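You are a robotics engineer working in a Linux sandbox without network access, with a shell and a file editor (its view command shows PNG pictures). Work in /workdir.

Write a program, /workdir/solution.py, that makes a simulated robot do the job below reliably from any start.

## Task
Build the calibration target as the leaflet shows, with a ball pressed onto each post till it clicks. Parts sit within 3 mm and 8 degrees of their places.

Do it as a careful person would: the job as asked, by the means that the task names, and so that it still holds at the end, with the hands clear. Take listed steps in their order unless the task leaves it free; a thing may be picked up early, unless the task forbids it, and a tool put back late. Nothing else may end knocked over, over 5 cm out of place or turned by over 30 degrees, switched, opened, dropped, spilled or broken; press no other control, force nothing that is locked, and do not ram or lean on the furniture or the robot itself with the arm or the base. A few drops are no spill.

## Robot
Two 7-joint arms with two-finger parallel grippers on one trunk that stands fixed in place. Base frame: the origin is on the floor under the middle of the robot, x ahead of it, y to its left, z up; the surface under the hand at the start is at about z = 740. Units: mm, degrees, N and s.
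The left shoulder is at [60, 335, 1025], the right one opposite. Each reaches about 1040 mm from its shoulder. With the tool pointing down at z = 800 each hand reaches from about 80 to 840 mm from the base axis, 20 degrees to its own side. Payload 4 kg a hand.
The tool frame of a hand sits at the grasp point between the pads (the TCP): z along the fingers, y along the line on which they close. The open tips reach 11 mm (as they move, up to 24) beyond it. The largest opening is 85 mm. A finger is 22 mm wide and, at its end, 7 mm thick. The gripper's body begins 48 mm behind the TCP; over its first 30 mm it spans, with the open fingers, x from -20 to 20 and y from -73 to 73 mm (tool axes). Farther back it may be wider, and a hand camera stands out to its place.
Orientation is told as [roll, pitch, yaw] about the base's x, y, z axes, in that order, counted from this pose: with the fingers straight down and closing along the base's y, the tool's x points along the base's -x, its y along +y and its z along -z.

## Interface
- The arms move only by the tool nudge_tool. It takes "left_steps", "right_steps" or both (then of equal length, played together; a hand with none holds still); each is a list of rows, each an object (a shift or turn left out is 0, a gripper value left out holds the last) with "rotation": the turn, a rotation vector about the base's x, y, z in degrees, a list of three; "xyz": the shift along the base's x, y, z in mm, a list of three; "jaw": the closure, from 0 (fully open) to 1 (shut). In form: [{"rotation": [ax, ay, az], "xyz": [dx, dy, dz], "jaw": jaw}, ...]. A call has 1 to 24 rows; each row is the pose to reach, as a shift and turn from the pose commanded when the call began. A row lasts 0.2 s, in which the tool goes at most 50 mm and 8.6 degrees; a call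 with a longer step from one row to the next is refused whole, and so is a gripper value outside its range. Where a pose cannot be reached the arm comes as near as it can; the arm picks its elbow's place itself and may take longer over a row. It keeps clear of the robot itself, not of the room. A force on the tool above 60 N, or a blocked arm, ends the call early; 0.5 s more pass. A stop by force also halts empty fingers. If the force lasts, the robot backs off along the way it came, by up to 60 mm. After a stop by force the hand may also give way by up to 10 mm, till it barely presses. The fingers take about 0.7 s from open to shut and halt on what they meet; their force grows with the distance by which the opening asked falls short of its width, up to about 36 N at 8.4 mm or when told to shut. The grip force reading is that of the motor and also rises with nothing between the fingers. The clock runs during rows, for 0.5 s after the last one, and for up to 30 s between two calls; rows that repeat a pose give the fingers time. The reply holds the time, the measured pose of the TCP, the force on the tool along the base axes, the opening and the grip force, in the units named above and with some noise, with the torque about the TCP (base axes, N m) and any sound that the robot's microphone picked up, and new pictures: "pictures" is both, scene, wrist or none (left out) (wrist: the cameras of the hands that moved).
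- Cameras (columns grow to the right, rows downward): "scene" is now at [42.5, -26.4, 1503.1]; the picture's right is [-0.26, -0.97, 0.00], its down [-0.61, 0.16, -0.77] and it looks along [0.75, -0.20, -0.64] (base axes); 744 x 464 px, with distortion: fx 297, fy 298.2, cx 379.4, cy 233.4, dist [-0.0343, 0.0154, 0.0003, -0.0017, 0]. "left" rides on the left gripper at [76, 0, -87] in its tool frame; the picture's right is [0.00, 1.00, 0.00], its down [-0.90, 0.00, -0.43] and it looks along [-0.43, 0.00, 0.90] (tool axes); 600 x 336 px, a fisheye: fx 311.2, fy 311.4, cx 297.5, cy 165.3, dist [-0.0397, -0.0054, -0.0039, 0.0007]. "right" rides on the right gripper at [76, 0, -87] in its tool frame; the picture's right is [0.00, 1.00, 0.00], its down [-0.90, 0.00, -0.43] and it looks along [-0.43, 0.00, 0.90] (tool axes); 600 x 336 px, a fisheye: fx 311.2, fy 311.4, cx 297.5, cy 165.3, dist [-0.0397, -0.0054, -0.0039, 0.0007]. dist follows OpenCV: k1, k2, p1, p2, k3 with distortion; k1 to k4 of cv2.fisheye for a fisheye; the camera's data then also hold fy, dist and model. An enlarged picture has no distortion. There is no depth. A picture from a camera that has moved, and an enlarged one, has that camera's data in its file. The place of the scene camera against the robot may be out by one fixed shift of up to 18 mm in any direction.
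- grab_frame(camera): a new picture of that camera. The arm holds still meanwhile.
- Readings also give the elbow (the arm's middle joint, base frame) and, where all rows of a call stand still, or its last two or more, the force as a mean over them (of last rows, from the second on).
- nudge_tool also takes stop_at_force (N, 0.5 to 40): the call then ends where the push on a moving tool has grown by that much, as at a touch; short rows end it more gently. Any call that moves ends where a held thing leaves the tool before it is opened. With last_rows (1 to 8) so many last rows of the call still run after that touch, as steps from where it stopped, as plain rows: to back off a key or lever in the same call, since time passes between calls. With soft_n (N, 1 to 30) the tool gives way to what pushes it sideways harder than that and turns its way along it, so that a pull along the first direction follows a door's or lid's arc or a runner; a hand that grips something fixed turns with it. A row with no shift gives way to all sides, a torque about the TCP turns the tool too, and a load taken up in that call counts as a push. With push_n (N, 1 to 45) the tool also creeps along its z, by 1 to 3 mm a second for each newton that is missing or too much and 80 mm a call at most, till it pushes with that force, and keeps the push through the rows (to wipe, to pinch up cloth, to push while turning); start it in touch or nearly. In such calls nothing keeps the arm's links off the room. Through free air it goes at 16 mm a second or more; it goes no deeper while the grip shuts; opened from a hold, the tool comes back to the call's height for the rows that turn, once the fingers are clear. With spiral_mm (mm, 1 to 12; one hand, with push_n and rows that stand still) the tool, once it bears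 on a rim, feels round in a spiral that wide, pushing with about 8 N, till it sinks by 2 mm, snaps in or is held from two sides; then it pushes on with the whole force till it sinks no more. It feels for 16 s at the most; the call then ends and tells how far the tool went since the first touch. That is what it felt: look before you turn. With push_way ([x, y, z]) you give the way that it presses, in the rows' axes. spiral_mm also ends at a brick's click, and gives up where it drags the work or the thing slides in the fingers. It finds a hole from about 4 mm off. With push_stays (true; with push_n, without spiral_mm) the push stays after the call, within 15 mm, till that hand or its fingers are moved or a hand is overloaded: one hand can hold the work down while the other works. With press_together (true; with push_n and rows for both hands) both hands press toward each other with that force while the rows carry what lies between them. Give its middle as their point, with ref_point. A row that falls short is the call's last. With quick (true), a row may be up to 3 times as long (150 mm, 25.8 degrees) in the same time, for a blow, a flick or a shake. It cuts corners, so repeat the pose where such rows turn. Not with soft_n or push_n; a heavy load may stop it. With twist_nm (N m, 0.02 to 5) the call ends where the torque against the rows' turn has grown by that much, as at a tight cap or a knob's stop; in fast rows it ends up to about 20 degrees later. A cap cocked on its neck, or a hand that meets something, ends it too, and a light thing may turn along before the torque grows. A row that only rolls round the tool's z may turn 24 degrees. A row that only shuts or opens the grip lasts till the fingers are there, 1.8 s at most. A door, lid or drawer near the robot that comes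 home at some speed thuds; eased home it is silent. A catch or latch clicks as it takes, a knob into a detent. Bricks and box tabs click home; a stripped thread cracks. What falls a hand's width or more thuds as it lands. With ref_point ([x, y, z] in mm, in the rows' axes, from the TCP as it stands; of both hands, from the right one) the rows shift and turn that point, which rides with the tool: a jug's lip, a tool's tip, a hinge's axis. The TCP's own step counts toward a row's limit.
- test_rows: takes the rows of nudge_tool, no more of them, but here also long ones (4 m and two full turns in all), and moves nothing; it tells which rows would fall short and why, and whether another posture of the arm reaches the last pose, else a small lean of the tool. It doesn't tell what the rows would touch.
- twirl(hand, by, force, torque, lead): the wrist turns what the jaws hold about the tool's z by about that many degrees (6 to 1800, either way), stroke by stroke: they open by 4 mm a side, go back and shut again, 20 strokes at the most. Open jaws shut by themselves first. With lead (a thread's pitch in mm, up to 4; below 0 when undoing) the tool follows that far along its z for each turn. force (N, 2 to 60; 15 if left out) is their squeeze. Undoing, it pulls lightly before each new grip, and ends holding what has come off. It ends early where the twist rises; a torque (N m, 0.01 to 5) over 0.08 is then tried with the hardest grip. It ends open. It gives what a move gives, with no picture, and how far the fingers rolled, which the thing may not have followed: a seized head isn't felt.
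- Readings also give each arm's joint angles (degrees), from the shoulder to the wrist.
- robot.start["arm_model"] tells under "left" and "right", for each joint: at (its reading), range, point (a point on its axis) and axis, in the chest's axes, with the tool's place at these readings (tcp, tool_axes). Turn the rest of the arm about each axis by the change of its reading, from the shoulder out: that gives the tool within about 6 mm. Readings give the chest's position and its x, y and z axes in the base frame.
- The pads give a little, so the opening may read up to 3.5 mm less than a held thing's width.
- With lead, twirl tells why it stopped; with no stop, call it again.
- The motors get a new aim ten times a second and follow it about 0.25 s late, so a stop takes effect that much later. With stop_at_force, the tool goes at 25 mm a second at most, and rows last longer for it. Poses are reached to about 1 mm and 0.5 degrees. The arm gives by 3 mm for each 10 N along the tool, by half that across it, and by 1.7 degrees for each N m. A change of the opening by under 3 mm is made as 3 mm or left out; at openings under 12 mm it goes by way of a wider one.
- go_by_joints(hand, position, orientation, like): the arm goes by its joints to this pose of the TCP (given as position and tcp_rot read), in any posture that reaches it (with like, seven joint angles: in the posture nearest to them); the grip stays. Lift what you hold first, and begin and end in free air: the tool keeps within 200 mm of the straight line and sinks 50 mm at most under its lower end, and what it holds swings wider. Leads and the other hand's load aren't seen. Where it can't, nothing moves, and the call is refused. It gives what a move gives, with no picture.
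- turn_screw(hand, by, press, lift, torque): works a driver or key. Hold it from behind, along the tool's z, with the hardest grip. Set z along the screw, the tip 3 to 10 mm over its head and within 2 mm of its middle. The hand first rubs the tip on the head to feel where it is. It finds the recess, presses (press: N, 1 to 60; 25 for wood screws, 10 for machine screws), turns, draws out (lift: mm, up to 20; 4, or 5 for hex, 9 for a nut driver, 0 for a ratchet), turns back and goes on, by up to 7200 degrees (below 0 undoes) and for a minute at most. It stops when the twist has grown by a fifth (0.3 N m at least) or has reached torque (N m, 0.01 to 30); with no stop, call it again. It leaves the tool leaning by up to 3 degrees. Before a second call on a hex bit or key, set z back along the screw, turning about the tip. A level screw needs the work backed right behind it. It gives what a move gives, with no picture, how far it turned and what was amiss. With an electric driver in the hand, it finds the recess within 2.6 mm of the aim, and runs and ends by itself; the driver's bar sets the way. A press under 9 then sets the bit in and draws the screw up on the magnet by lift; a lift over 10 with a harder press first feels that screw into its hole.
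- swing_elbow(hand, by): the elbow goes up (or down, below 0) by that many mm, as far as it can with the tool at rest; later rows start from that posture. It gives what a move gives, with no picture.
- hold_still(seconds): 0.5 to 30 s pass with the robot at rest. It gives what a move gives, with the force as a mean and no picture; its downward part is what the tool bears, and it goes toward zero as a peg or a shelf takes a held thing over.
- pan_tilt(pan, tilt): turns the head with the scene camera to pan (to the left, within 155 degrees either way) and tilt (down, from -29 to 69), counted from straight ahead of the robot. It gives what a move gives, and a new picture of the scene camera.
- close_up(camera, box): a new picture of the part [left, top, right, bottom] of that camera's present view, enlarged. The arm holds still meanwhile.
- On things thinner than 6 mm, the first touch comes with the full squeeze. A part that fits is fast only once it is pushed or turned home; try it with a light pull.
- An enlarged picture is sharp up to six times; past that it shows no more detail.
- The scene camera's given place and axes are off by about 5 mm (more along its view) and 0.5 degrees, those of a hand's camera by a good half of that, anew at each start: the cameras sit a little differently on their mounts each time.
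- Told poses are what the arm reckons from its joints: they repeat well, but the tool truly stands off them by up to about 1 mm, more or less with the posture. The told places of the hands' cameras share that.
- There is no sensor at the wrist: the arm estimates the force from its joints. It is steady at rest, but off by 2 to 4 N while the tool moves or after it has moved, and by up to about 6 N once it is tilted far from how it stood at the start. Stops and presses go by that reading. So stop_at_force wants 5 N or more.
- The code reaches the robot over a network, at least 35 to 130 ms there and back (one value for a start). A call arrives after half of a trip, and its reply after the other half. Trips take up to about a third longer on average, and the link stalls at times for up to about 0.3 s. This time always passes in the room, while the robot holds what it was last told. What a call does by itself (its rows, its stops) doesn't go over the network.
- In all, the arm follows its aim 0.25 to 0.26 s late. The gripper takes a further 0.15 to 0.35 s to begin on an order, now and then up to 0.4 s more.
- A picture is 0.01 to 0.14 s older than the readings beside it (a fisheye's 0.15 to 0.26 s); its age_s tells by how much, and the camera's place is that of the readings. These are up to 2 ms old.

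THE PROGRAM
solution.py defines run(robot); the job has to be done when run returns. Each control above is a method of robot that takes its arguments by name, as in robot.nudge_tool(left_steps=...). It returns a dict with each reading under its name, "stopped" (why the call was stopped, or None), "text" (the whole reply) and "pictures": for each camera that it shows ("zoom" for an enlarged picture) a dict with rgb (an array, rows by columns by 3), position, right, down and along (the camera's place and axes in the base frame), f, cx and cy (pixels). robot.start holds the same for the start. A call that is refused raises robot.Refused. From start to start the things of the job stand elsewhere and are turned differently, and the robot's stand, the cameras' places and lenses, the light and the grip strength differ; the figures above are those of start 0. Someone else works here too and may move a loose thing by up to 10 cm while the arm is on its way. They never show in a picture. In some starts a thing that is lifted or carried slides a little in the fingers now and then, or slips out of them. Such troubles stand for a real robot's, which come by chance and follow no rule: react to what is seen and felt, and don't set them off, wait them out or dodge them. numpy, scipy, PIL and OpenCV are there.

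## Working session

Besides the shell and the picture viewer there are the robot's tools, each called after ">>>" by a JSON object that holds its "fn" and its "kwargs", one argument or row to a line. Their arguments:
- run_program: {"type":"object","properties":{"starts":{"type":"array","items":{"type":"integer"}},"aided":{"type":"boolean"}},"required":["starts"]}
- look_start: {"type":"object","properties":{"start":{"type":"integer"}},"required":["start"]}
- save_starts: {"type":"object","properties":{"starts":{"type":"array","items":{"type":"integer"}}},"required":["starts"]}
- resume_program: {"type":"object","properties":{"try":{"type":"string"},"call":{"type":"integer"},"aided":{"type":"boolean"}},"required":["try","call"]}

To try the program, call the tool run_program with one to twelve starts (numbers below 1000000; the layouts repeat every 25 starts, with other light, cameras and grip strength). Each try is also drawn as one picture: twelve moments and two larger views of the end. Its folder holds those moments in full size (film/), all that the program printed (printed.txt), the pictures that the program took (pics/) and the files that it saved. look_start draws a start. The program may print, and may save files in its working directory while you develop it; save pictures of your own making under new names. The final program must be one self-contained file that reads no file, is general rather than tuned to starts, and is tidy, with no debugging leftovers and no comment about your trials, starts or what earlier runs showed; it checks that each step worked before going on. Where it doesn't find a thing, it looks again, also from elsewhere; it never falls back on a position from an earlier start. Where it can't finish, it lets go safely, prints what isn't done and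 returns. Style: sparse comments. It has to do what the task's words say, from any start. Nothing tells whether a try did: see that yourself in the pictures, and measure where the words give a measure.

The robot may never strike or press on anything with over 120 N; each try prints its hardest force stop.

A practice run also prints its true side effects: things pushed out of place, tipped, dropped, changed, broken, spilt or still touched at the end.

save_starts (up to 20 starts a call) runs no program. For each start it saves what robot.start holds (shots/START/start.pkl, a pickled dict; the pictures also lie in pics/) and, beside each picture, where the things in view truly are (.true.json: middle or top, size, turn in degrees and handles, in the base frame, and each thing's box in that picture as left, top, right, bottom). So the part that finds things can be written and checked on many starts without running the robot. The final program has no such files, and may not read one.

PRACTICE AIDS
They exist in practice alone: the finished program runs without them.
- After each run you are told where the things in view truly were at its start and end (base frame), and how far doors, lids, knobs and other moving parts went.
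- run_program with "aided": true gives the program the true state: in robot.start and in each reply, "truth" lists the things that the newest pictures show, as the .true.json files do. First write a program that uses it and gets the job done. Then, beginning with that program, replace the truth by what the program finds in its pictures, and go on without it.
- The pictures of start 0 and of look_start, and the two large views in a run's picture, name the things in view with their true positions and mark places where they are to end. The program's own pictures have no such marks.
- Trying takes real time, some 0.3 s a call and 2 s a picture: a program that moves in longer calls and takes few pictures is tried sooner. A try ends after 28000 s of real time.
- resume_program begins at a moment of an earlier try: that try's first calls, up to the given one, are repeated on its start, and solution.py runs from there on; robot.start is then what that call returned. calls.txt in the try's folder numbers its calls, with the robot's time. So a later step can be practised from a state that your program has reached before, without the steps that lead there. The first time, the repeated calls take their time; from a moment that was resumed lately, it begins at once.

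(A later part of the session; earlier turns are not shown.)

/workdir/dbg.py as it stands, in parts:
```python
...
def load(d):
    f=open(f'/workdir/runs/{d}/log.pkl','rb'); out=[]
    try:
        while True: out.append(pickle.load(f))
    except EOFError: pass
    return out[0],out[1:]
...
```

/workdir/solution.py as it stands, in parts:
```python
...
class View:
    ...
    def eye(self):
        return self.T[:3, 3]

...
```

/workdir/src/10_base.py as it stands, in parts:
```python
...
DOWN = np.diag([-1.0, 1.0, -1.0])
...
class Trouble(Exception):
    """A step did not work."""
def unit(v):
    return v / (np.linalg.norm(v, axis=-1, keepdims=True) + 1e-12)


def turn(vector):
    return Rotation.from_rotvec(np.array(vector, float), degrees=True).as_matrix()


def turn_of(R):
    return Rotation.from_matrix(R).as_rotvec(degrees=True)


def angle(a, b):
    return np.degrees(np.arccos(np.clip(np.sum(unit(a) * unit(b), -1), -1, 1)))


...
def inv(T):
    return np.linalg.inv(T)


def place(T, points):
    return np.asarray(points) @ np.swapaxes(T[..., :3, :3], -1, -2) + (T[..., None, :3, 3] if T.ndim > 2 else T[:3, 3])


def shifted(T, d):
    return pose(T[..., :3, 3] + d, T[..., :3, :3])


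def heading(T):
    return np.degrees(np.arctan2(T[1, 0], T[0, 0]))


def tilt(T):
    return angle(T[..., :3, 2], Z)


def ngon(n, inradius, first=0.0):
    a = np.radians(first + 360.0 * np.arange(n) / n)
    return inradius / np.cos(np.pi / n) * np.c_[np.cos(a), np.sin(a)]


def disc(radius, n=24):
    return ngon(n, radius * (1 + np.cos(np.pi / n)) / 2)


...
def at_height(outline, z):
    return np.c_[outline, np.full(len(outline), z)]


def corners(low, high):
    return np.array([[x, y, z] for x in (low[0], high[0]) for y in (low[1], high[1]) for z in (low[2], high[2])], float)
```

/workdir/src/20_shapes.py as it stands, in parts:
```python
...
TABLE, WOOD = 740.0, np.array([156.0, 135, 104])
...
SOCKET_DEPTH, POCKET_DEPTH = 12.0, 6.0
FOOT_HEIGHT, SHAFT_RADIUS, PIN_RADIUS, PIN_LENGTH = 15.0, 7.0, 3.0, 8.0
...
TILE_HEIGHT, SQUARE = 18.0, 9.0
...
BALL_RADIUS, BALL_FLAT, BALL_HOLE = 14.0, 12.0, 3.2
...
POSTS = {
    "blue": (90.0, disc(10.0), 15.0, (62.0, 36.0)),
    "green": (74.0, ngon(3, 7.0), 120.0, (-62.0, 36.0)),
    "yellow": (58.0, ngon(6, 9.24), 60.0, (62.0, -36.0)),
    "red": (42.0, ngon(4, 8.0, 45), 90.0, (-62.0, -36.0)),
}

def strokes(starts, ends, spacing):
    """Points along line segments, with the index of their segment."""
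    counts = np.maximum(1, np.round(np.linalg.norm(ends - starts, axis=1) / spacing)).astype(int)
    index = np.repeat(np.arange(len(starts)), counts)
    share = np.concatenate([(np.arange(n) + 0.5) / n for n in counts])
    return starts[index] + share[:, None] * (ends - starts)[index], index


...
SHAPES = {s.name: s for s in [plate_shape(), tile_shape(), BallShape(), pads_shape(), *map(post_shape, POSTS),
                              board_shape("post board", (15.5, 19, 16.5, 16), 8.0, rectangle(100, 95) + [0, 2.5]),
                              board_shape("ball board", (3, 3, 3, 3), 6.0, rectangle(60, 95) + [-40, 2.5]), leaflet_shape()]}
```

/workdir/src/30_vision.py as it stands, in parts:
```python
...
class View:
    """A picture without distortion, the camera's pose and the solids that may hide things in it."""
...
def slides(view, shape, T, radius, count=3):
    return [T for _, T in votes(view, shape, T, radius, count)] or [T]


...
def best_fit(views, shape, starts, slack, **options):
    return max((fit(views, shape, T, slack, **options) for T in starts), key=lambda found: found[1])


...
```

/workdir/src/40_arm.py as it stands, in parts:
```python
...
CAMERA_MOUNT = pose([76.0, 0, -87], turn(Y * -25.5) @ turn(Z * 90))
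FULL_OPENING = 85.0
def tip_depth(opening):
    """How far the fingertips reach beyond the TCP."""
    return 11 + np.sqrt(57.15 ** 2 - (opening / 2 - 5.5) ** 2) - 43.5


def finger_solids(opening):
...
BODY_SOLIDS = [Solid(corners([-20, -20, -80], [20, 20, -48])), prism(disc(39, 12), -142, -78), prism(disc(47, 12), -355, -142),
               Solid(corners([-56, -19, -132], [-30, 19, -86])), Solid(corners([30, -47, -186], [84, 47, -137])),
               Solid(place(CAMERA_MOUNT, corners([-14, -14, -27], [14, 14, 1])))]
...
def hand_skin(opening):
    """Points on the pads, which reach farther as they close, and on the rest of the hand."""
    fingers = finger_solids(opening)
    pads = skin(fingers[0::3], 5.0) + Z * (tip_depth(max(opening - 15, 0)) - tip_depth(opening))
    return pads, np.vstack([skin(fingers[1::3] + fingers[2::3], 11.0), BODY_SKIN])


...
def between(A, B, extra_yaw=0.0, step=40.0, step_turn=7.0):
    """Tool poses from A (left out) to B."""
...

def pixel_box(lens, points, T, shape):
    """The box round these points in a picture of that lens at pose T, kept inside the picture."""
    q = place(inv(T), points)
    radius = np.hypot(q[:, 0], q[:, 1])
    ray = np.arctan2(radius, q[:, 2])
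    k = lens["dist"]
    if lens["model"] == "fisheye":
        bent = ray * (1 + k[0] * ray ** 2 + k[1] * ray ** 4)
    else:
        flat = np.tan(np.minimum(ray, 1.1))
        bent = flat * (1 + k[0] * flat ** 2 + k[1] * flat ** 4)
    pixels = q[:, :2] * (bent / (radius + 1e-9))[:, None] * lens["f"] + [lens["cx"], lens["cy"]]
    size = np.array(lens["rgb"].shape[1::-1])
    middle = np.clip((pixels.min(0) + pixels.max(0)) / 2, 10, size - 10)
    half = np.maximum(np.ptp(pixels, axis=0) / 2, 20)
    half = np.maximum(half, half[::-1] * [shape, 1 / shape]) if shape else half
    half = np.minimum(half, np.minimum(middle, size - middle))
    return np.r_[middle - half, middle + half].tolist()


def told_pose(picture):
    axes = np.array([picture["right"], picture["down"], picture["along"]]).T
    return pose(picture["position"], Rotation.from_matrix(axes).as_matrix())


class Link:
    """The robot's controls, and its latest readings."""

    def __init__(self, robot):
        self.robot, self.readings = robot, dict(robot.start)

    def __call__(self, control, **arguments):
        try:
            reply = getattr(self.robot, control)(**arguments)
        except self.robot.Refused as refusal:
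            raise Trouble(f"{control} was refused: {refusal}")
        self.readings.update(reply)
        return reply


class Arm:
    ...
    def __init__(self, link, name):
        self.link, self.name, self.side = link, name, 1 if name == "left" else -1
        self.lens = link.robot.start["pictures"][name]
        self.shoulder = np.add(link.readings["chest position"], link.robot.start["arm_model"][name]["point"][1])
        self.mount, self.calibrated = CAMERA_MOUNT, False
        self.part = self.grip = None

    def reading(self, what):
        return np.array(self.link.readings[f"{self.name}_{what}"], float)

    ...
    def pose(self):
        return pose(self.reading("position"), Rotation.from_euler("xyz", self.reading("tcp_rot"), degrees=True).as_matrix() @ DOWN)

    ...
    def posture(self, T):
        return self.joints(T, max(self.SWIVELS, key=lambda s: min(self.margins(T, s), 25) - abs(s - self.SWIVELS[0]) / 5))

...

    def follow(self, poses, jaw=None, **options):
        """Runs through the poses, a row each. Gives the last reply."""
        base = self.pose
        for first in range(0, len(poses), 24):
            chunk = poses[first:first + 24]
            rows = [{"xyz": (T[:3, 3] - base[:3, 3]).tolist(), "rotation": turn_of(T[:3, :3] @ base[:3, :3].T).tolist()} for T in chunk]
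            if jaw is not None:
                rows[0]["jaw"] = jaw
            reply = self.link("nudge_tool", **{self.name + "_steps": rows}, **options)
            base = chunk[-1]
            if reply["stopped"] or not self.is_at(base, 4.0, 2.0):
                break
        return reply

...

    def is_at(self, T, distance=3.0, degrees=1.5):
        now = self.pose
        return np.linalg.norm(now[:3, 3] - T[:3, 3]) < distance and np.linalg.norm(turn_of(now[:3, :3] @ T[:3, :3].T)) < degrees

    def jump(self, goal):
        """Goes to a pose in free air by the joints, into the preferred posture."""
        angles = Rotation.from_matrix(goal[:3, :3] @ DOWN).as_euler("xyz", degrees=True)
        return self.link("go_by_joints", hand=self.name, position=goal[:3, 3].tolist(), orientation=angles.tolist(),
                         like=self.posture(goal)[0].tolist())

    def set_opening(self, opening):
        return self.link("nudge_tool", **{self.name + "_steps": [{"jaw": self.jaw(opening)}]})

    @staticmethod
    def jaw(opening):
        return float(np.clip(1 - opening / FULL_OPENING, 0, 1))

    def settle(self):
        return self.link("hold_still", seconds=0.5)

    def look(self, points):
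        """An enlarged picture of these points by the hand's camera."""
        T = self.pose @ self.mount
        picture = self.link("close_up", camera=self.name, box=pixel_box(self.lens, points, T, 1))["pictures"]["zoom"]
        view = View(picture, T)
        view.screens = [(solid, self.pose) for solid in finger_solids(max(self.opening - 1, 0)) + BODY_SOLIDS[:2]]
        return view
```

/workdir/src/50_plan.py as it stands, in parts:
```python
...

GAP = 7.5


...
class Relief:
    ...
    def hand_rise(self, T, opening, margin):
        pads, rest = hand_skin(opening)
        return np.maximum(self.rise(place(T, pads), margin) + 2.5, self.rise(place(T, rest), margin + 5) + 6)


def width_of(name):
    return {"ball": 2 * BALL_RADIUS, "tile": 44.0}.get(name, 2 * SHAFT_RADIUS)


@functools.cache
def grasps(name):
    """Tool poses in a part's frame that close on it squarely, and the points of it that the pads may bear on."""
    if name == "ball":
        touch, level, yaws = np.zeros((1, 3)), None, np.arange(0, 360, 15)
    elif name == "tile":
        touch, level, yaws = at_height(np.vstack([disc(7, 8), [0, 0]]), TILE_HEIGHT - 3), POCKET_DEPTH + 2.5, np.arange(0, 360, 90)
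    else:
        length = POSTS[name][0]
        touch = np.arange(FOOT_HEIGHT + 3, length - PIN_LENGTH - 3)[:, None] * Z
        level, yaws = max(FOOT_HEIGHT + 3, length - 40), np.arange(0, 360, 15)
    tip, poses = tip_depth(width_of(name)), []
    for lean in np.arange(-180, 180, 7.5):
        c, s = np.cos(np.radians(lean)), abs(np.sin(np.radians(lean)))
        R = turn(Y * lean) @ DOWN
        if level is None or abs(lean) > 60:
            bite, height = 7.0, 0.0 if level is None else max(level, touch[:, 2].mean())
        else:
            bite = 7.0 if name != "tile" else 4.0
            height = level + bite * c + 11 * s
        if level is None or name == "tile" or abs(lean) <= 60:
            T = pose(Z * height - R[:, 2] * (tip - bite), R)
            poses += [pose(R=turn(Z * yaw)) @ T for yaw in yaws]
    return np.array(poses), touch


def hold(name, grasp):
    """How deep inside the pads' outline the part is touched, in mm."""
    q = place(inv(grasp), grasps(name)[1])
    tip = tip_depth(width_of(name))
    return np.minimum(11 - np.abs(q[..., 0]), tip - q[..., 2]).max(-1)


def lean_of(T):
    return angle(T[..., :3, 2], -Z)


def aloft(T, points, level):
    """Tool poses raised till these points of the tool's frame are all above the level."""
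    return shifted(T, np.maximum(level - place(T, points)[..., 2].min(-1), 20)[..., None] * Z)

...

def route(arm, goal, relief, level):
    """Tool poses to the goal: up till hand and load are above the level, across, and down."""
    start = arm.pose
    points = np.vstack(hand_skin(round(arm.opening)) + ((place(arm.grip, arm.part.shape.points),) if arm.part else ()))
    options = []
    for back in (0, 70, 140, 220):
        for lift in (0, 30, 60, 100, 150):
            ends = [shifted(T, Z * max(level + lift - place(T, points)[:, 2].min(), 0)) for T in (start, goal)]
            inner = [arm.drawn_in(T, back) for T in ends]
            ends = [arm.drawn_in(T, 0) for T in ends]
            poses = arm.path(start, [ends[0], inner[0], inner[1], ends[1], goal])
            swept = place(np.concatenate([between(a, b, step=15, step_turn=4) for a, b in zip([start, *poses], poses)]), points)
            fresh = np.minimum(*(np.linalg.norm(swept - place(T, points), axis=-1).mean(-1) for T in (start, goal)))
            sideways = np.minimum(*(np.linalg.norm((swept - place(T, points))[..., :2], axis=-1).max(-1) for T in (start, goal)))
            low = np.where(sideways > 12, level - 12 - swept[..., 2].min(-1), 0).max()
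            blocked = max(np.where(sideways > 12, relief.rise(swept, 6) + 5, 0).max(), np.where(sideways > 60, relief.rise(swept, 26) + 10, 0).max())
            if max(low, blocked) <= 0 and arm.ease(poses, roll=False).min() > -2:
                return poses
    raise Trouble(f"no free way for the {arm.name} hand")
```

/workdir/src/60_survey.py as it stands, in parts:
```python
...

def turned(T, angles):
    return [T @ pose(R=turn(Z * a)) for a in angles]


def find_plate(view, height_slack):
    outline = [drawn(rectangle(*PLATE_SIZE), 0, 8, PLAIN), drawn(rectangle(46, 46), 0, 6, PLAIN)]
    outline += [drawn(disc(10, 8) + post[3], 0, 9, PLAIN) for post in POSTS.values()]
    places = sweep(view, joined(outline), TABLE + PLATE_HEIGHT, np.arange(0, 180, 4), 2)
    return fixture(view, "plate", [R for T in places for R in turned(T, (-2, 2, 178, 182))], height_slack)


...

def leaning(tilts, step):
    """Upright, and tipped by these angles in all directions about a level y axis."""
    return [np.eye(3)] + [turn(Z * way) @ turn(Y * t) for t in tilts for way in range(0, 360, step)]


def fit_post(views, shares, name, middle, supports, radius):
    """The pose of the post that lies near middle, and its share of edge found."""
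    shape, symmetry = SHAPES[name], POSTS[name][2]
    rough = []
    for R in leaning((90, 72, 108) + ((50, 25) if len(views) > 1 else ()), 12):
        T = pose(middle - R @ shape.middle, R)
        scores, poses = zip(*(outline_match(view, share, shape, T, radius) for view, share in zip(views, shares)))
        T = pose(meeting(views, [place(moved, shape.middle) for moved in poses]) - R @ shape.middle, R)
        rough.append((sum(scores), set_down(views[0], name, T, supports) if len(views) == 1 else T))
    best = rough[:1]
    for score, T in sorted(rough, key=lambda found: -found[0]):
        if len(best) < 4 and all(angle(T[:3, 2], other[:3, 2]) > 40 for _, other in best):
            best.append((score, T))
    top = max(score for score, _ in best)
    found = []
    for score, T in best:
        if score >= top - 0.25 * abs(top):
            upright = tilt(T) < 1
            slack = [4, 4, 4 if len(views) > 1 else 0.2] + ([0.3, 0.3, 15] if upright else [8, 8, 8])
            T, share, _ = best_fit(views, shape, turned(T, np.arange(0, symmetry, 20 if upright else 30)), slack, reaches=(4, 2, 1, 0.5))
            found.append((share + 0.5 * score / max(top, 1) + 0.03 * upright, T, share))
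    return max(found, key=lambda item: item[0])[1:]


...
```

```bash
cd /workdir && df -h . | tail -1; du -sh runs/010_start7 runs/010_start7/*; ls runs/010_start7/pics | head -8; head -12 runs/010_start7/calls.txt; cat runs/010_start7/pics/$(ls runs/010_start7/pics | grep json | sed -n 5p) | head -c 600; python3 - <<'E'
exec(open('dbg.py').read())
st,calls=load('010_start7')
print([k for k in calls[7][2] if k!='text'], {k:v for k,v in calls[7][2]['pictures']['zoom'].items() if k!='rgb'})
print({k:(v if k!='rgb' else v.shape) for k,v in st['pictures']['scene'].items()})
print([len(x) for x in hand_skin(85)])
E
```

```text
/dev/vda        252G  2.2G   80G   3% /
95M	runs/010_start7
000_left.json
000_left.png
000_right.json
000_right.png
000_scene.json
000_scene.png
006_scene.json
006_scene.png
1 3.4 s nudge_tool
2 4.5 s hold_still
3 7.8 s nudge_tool
4 8.9 s hold_still
5 10.0 s pan_tilt
6 15.4 s nudge_tool
7 16.5 s hold_still
8 16.6 s close_up
9 16.8 s close_up
10 17.1 s close_up
11 18.4 s nudge_tool
12 19.5 s hold_still
{"position": [528.9, -279.7, 972.3], "right": [-0.7413, -0.6712, 0.0025], "down": [-0.6052, 0.67, 0.4299], "along": [-0.2902, 0.3172, -0.9029], "f": 921.8, "cx": -199.1, "cy": -73.5, "age_s": 0.164}['stopped', '2.96 times; it has an f, cx and cy of its own', 'truth', 'pictures'] {'position': array([ 528.9, -279.7,  972.3]), 'right': array([-0.74, -0.67,  0.  ]), 'down': array([-0.61,  0.67,  0.43]), 'along': array([-0.29,  0.32, -0.9 ]), 'f': 921.8, 'cx': -199.1, 'cy': -73.5, 'age_s': 0.164}
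{'position': array([  33. ,   -4. , 1483.2]), 'right': array([-0.04, -1.  ,  0.  ]), 'down': array([-0.78,  0.03, -0.62]), 'along': array([ 0.62, -0.03, -0.78]), 'f': 350.0, 'cx': 379.4, 'cy': 233.4, 'fy': 351.4, 'dist': array([-0.03,  0.02,  0.  , -0.  ,  0.  ]), 'model': 'radial', 'age_s': 0.023, 'rgb': (464, 744, 3)}
[220, 1179]
```

```bash
cd /workdir && cp -r src src_v0 && python3 - <<'E'
import re
p='src/40_arm.py'; s=open(p).read()
s=s.replace('''    """The robot's controls, and its latest readings."""

    def __init__(self, robot):
        self.robot, self.readings = robot, dict(robot.start)
''','''    """The robot's controls, its latest readings and what it has heard."""

    def __init__(self, robot):
        self.robot, self.readings, self.heard = robot, dict(robot.start), ""
''')
s=s.replace('''        self.readings.update(reply)
        return reply
''','''        self.readings.update(reply)
        self.heard += f" {reply.get('heard', '')}"
        return reply
''')
s=s.replace('''        self.mount, self.calibrated = CAMERA_MOUNT, False
        self.part = self.grip = None
''','''        self.mount, self.gains, self.still = CAMERA_MOUNT, np.ones(3), True
        self.part = self.grip = None
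        self.rest = pose([300, 560 * self.side, 1060], turn(Z * 75 * self.side) @ DOWN)
''')
a=s.index('    def follow(self'); b=s.index('    def is_at(')
s=s[:a]+'''    def follow(self, poses, **options):
        """Runs through the poses, a row each. Tells whether it was stopped."""
        base = self.pose
        for first in range(0, len(poses), 24):
            chunk = poses[first:first + 24]
            rows = [{"xyz": (T[:3, 3] - base[:3, 3]).tolist(), "rotation": turn_of(T[:3, :3] @ base[:3, :3].T).tolist()} for T in chunk]
            stopped = self.link("nudge_tool", **{self.name + "_steps": rows}, **options)["stopped"]
            base, self.still = chunk[-1], False
            self.check_hold()
            if stopped or not self.is_at(base, 4.0, 2.0):
                break
        return bool(stopped)

    def move(self, goal, step=40.0, **options):
        return self.follow(between(self.pose, goal, step=step), **options)

    def rise(self, by):
        self.move(shifted(self.pose, Z * by), step=12.0)

    def press(self, force, rows=6, **options):
        self.follow([self.pose] * rows, push_n=force, push_way=[0, 0, -1], **options)

    def check_hold(self):
        if self.part and self.opening < width_of(self.part.name) - 6:
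            name, self.part = self.part.name, None
            raise Trouble(f"the {name} part slipped out of the {self.name} hand")

'''+s[b:]
a=s.index('    def jump(self')
s=s[:a]+'''    def jump(self, goal):
        """Goes to a pose in free air by the joints, into the preferred posture."""
        angles = Rotation.from_matrix(goal[:3, :3] @ DOWN).as_euler("xyz", degrees=True)
        self.link("go_by_joints", hand=self.name, position=goal[:3, 3].tolist(), orientation=angles.tolist(),
                  like=self.posture(goal)[0].tolist())
        self.still = False

    def raise_elbow(self):
        low = self.posture(self.pose)[1] - self.reading("elbow")[2]
        if low > 50:
            self.link("swing_elbow", hand=self.name, by=float(low))

    def set_opening(self, opening):
        if abs(opening - self.opening) > 2:
            self.link("nudge_tool", **{self.name + "_steps": [{"jaw": float(np.clip(1 - opening / FULL_OPENING, 0, 1))}]})
            self.still = False

    def settle(self):
        if not self.still:
            self.link("hold_still", seconds=0.5)
            self.still = True
            self.check_hold()

    def look(self, points):
        """An enlarged picture of these points by the hand's camera."""
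        self.settle()
        T = self.pose @ self.mount
        picture = self.link("close_up", camera=self.name, box=pixel_box(self.lens, points, T))["pictures"]["zoom"]
        view = View(picture, T)
        view.rgb *= self.gains
        view.screens = [(solid, self.pose) for solid in finger_solids(max(self.opening - 1, 0)) + BODY_SOLIDS[:2]]
        return view

    def calibrate(self):
        """Finds the camera's place on the hand from the open pads. Gives the share of edge found and that place."""
        views = [self.look(place(self.pose, corners([-14, y - 10, -28], [14, y + 10, 14]))) for y in (46, -46)]
        for view in views:
            view.T, view.screens = CAMERA_MOUNT, []
        pads, upward = SHAPES["pads"], pose(R=DOWN)
        starts = [shifted(slides(view, pads, upward, 14, 1)[0], view.T[:3, 2] * depth) for view in views for depth in (-4, 0, 4)]
        T, share, _ = best_fit(views, pads, starts, [9, 9, 9, 0.3, 0.3, 0.3], reaches=(6, 3, 1.5, 0.7, 0.4), pivot=DOWN @ CAMERA_MOUNT[:3, 3])
        return share, inv(T @ upward) @ CAMERA_MOUNT


'''
a=s.index('def pixel_box'); b=s.index('def told_pose')
s=s[:a]+'''def pixel_box(lens, points, T):
    """The box round these points in a picture of that fisheye at pose T, kept inside the picture."""
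    q = place(inv(T), points)
    radius = np.hypot(q[:, 0], q[:, 1])
    ray = np.arctan2(radius, q[:, 2])
    bent = ray * (1 + lens["dist"][0] * ray ** 2 + lens["dist"][1] * ray ** 4)
    pixels = q[:, :2] * (bent / (radius + 1e-9))[:, None] * lens["f"] + [lens["cx"], lens["cy"]]
    size = np.array(lens["rgb"].shape[1::-1])
    half = np.clip(np.ptp(pixels, axis=0).max() / 2, 25, size.min() / 2 - 1)
    middle = np.clip((pixels.min(0) + pixels.max(0)) / 2, half + 0.5, size - half - 0.5)
    return np.r_[middle - half, middle + half].tolist()


'''+s[b:]
open(p,'w').write(s)

p='src/20_shapes.py'; s=open(p).read()
s=s.replace('''def strokes(''','''def width_of(name):
    """How wide a part is where it is gripped."""
    return {"ball": 2 * BALL_RADIUS, "tile": 44.0}.get(name, 2 * SHAFT_RADIUS)


def strokes(''',1)
open(p,'w').write(s)

p='src/50_plan.py'; s=open(p).read()
a=s.index('def width_of'); b=s.index('def route(')
s=s[:a]+'''@functools.cache
def grasps(name):
    """Tool poses in a part's frame that close on it squarely, and the points of it that the pads may bear on."""
    if name == "ball":
        touch, yaws = np.zeros((1, 3)), np.arange(0, 360, 7.5)
    elif name == "tile":
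        touch, yaws = np.vstack([at_height(np.vstack([disc(7, 8), [0, 0]]), z) for z in (3, 9, 15)]), np.arange(0, 360, 90)
    else:
        touch, yaws = np.arange(FOOT_HEIGHT + 3, POSTS[name][0] - PIN_LENGTH - 3)[:, None] * Z, np.arange(0, 360, 15)
    poses = []
    for lean in np.arange(-180, 180, 7.5):
        R = turn(Y * lean) @ DOWN
        bite = 4.0 if name == "tile" else 7.0
        droop = max(-bite * R[2, 2], 0) + 11 * abs(R[2, 0])
        if name == "ball":
            heights = [0.0] if abs(lean) < 70 else []
        elif name == "tile":
            heights = [POCKET_DEPTH + 2.2 + droop, 2.5 + droop] if abs(lean) <= 60 else [TILE_HEIGHT / 2]
        else:
            heights = [max(FOOT_HEIGHT + 2.5 + droop, POSTS[name][0] - (30 if abs(lean) <= 60 else 42))] if abs(lean) < 120 else []
        for height in heights:
            poses.append(pose(R=turn(yaws[:, None] * Z)) @ pose(Z * height - R[:, 2] * (tip_depth(width_of(name)) - bite), R))
    return np.concatenate(poses), touch


def hold(name, grasp):
    """How deep inside the pads' outline the part is touched, in mm."""
    q = place(inv(grasp), grasps(name)[1])
    return np.minimum(11 - np.abs(q[..., 0]), tip_depth(width_of(name)) - q[..., 2]).max(-1)


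def lean_of(T):
    return angle(T[..., :3, 2], -Z)


def aloft(T, points):
    """Tool poses raised till these points of the tool's frame are all above the ceiling."""
    return shifted(T, np.maximum(CEILING - place(T, points)[..., 2].min(-1), 30)[..., None] * Z)


def strain(arm, T, lift=0.0):
    """A cost that grows near the arm's limits, at these poses and above them."""
    ease = np.minimum(arm.ease(T), arm.ease(shifted(T, np.multiply.outer(lift, Z))) + 5)
    return np.where(ease > 6, (np.maximum(28 - ease, 0) / 12) ** 2, np.inf)


def crowding(relief, T, opening):
    """A cost for the hand at these poses that grows as things come near it."""
    return sum(np.where(relief.hand_rise(T, opening, margin) > 0.5, cost, 0) for margin, cost in ((2, np.inf), (4, 2.0), (8, 0.7), (14, 0.3)))


class Plan:
    """A part's way to a goal in one grip."""

    def __init__(self, cost, arm, grasp, goal):
        self.cost, self.arm, self.grasp, self.goal = cost, arm, grasp, goal


def free_grasps(part, relief, arms):
    """The grasps that can be had on a part where it lies, and what each costs each arm."""
    frame = part.T
    if part.name == "ball":
        frame = pose(part.T[:3, 3], turn(Z * np.degrees(np.arctan2(part.T[1, 2], part.T[0, 2]))))
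    picks, opening = frame @ grasps(part.name)[0], width_of(part.name) + 2 * GAP
    picks = picks[(np.abs(picks[:, 2, 1]) < (0.5 if part.name == "tile" else 0.14)) & (lean_of(picks) < 68)]
    picks = picks[np.max([arm.ease(picks) for arm in arms], 0) > 3]
    picks = shifted(picks, np.maximum(relief.hand_rise(picks, opening, 2), 0)[:, None] * Z)
    picks = picks[hold(part.name, inv(part.T) @ picks) > 3.2]
    found = inv(part.T) @ picks
    cost = crowding(relief, picks, opening) + np.maximum(6.5 - hold(part.name, found), 0) * 0.6 + (lean_of(picks) / 35) ** 2
    cost += np.where(np.abs(found[:, 2, 1]) > 0.75, 4, 0)
    if part.name in POSTS:
        cost += np.maximum(25 - angle(place(found, CAMERA_MOUNT[:3, 3][None])[:, 0] - part.shape.middle, Z), 0) / 12
    return [(arm, found, cost + strain(arm, picks, CEILING - TABLE)) for arm in arms]


def best_plan(name, options, goals, goal_costs, relief, most_lean):
    """The cheapest way to take a part to one of the goal poses in one of these grasps, if there is one."""
    best = None
    for arm, held, held_costs in options:
        held, held_costs = held[np.isfinite(held_costs)], held_costs[np.isfinite(held_costs)]
        upward = np.einsum("gk,hkj->hgj", goals[:, 2, :3], held[:, :3, :3])
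        lean = np.degrees(np.arccos(np.clip(-upward[..., 2], -1, 1)))
        i, j = np.nonzero((lean <= most_lean) & (np.abs(upward[..., 1]) < 0.14))
        cost = held_costs[i] + np.broadcast_to(goal_costs, len(goals))[j] + (lean[i, j] / 25) ** 2
        order = np.argsort(cost)[:30000]
        puts = goals[j[order]] @ held[i[order]]
        cost = cost[order] + strain(arm, puts, np.maximum(CEILING - goals[j[order], 2, 3], 40))
        ranked = np.argsort(cost)[:min(np.isfinite(cost).sum(), 3000)]
        for first in range(0, len(ranked), 100):
            batch = ranked[first:first + 100]
            if best and cost[batch[0]] > best.cost:
                break
            total = cost[batch] + crowding(relief, puts[batch], width_of(name) + 2 * GAP)
            if total.min() < (best.cost if best else np.inf):
                k = order[batch[total.argmin()]]
                best = Plan(total.min(), arm, held[i[k]], goals[j[k]])
    return best


def resting_places(part, relief, near):
    """Poses on free spots of the table from which a part is easier to take than now, and their costs."""
    spots = at_height(np.mgrid[380:561:30, -450:451:30].reshape(2, -1).T, TABLE)
    cost = np.linalg.norm(spots - near, axis=1) / 400 + np.abs(spots[:, 0] - 440) / 150
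    cost += sum(np.where(relief.height(spots, margin) > TABLE, fine, 0) for margin, fine in ((50, np.inf), (70, 1), (90, 0.5)))
    chosen = []
    while len(chosen) < 4 and np.isfinite(cost.min()):
        chosen.append((spots[cost.argmin()], cost.min()))
        cost[np.linalg.norm(spots - chosen[-1][0], axis=1) < 100] = np.inf
    lies = [(np.eye(3), 0.0)]
    if tilt(part.T) > 35:
        axis = unit(np.cross(part.T[:3, 2], Z))
        lies.append((part.T[:3, :3], 14.0))
        if part.name == "ball":
            lies += [(turn(axis * (tilt(part.T) - left)) @ part.T[:3, :3], fine) for left, fine in ((10, 2.0), (20, 5.0), (100, 9.0))
                     if left < tilt(part.T) - 20]
    goals, costs = [], []
    for R, fine in lies:
        for turned_R in turn(np.arange(0, 360, 15)[:, None] * Z) @ R:
            body = part.shape.body @ turned_R.T
            offset = np.r_[-(turned_R @ part.shape.middle)[:2], -body[:, 2].min()]
            goals += [pose(spot + offset, turned_R) for spot, _ in chosen]
            costs += [fine + spot_cost + 3 * (fine > 6) * turned_R[0, 2] for _, spot_cost in chosen]
    return np.array(goals).reshape(-1, 4, 4), np.array(costs)


ATTITUDES = np.array([R @ turn(Z * (yaw - heading(R))) @ DOWN for R in leaning((15, 30), 45) for yaw in range(0, 360, 15)])


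def viewpoints(arm, point, distance, sights, relief):
    """Tool poses that show a point at these angles (aside, and toward the fingers) from the tool's z: poses, lines of sight, costs."""
    rays = np.concatenate([ATTITUDES @ turn(Y * -pitch) @ turn(X * aside) @ Z for aside, pitch in sights])
    R = np.tile(ATTITUDES, (len(sights), 1, 1))
    R, rays = R[angle(rays, -Z) < 42], rays[angle(rays, -Z) < 42]
    T = pose(point - R @ CAMERA_MOUNT[:3, 3], R)
    points = np.vstack(hand_skin(FULL_OPENING))[::5]
    away = np.maximum((CEILING + 5 - place(T, points)[..., 2].min(-1)) / -rays[:, 2], distance)
    T = shifted(T, -rays * away[:, None])
    cost = strain(arm, T) + (lean_of(T) / 25) ** 2 + (away - distance) / 100 + np.linalg.norm(T[:, :3, 3] - arm.pose[:3, 3], axis=1) / 1500
    cost += np.where(relief.rise(point - rays[:, None] * np.arange(25, 260, 4)[:, None], 4) > 0, 3, 0)
    cost[relief.rise(place(T, points), 26) > -15] = np.inf
    best = np.argsort(cost)[:min(np.isfinite(cost).sum(), 300)]
    return T[best], rays[best], cost[best]


def two_viewpoints(arm, point, relief):
    """A cost, and two tool poses that show a point from well apart."""
    T, rays, cost = viewpoints(arm, point, 200, [(-28, 14), (28, 14), (0, 8), (0, 38)], relief)
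    if not len(T):
        return np.inf, []
    apart = angle(rays[:, None], rays)
    twist = np.degrees(np.arccos(np.clip((np.einsum("aij,bij->ab", T[:, :3, :3], T[:, :3, :3]) - 1) / 2, -1, 1)))
    total = cost[:, None] + cost + (np.maximum(55 - apart, 0) / 10) ** 2 + twist / 60
    return total.min(), T[list(np.unravel_index(total.argmin(), total.shape))]


'''+s[b:]
s=s.replace("GAP = 7.5\n","GAP, CEILING = 7.5, TABLE + 130\n")
open(p,'w').write(s)

p='src/60_survey.py'; s=open(p).read()
a=s.index('def leaning('); b=s.index('def fit_post(')
lean=s[a:b]; s=s[:a]+s[b:]
a=s.index('def turned('); b=s.index('def find_plate(')
tn=s[a:b]; s=s[:a]+s[b:]
open(p,'w').write(s)
p='src/10_base.py'; s=open(p).read()
s=s.replace('def ngon(',tn+lean+'def ngon(',1)
open(p,'w').write(s)
E
python3 -c "exec(open('dbg.py').read()); print(ATTITUDES.shape,[len(grasps(n)[0]) for n in ('ball','tile','red')])"
```

```text
(408, 3, 3) [912, 260, 744]
```

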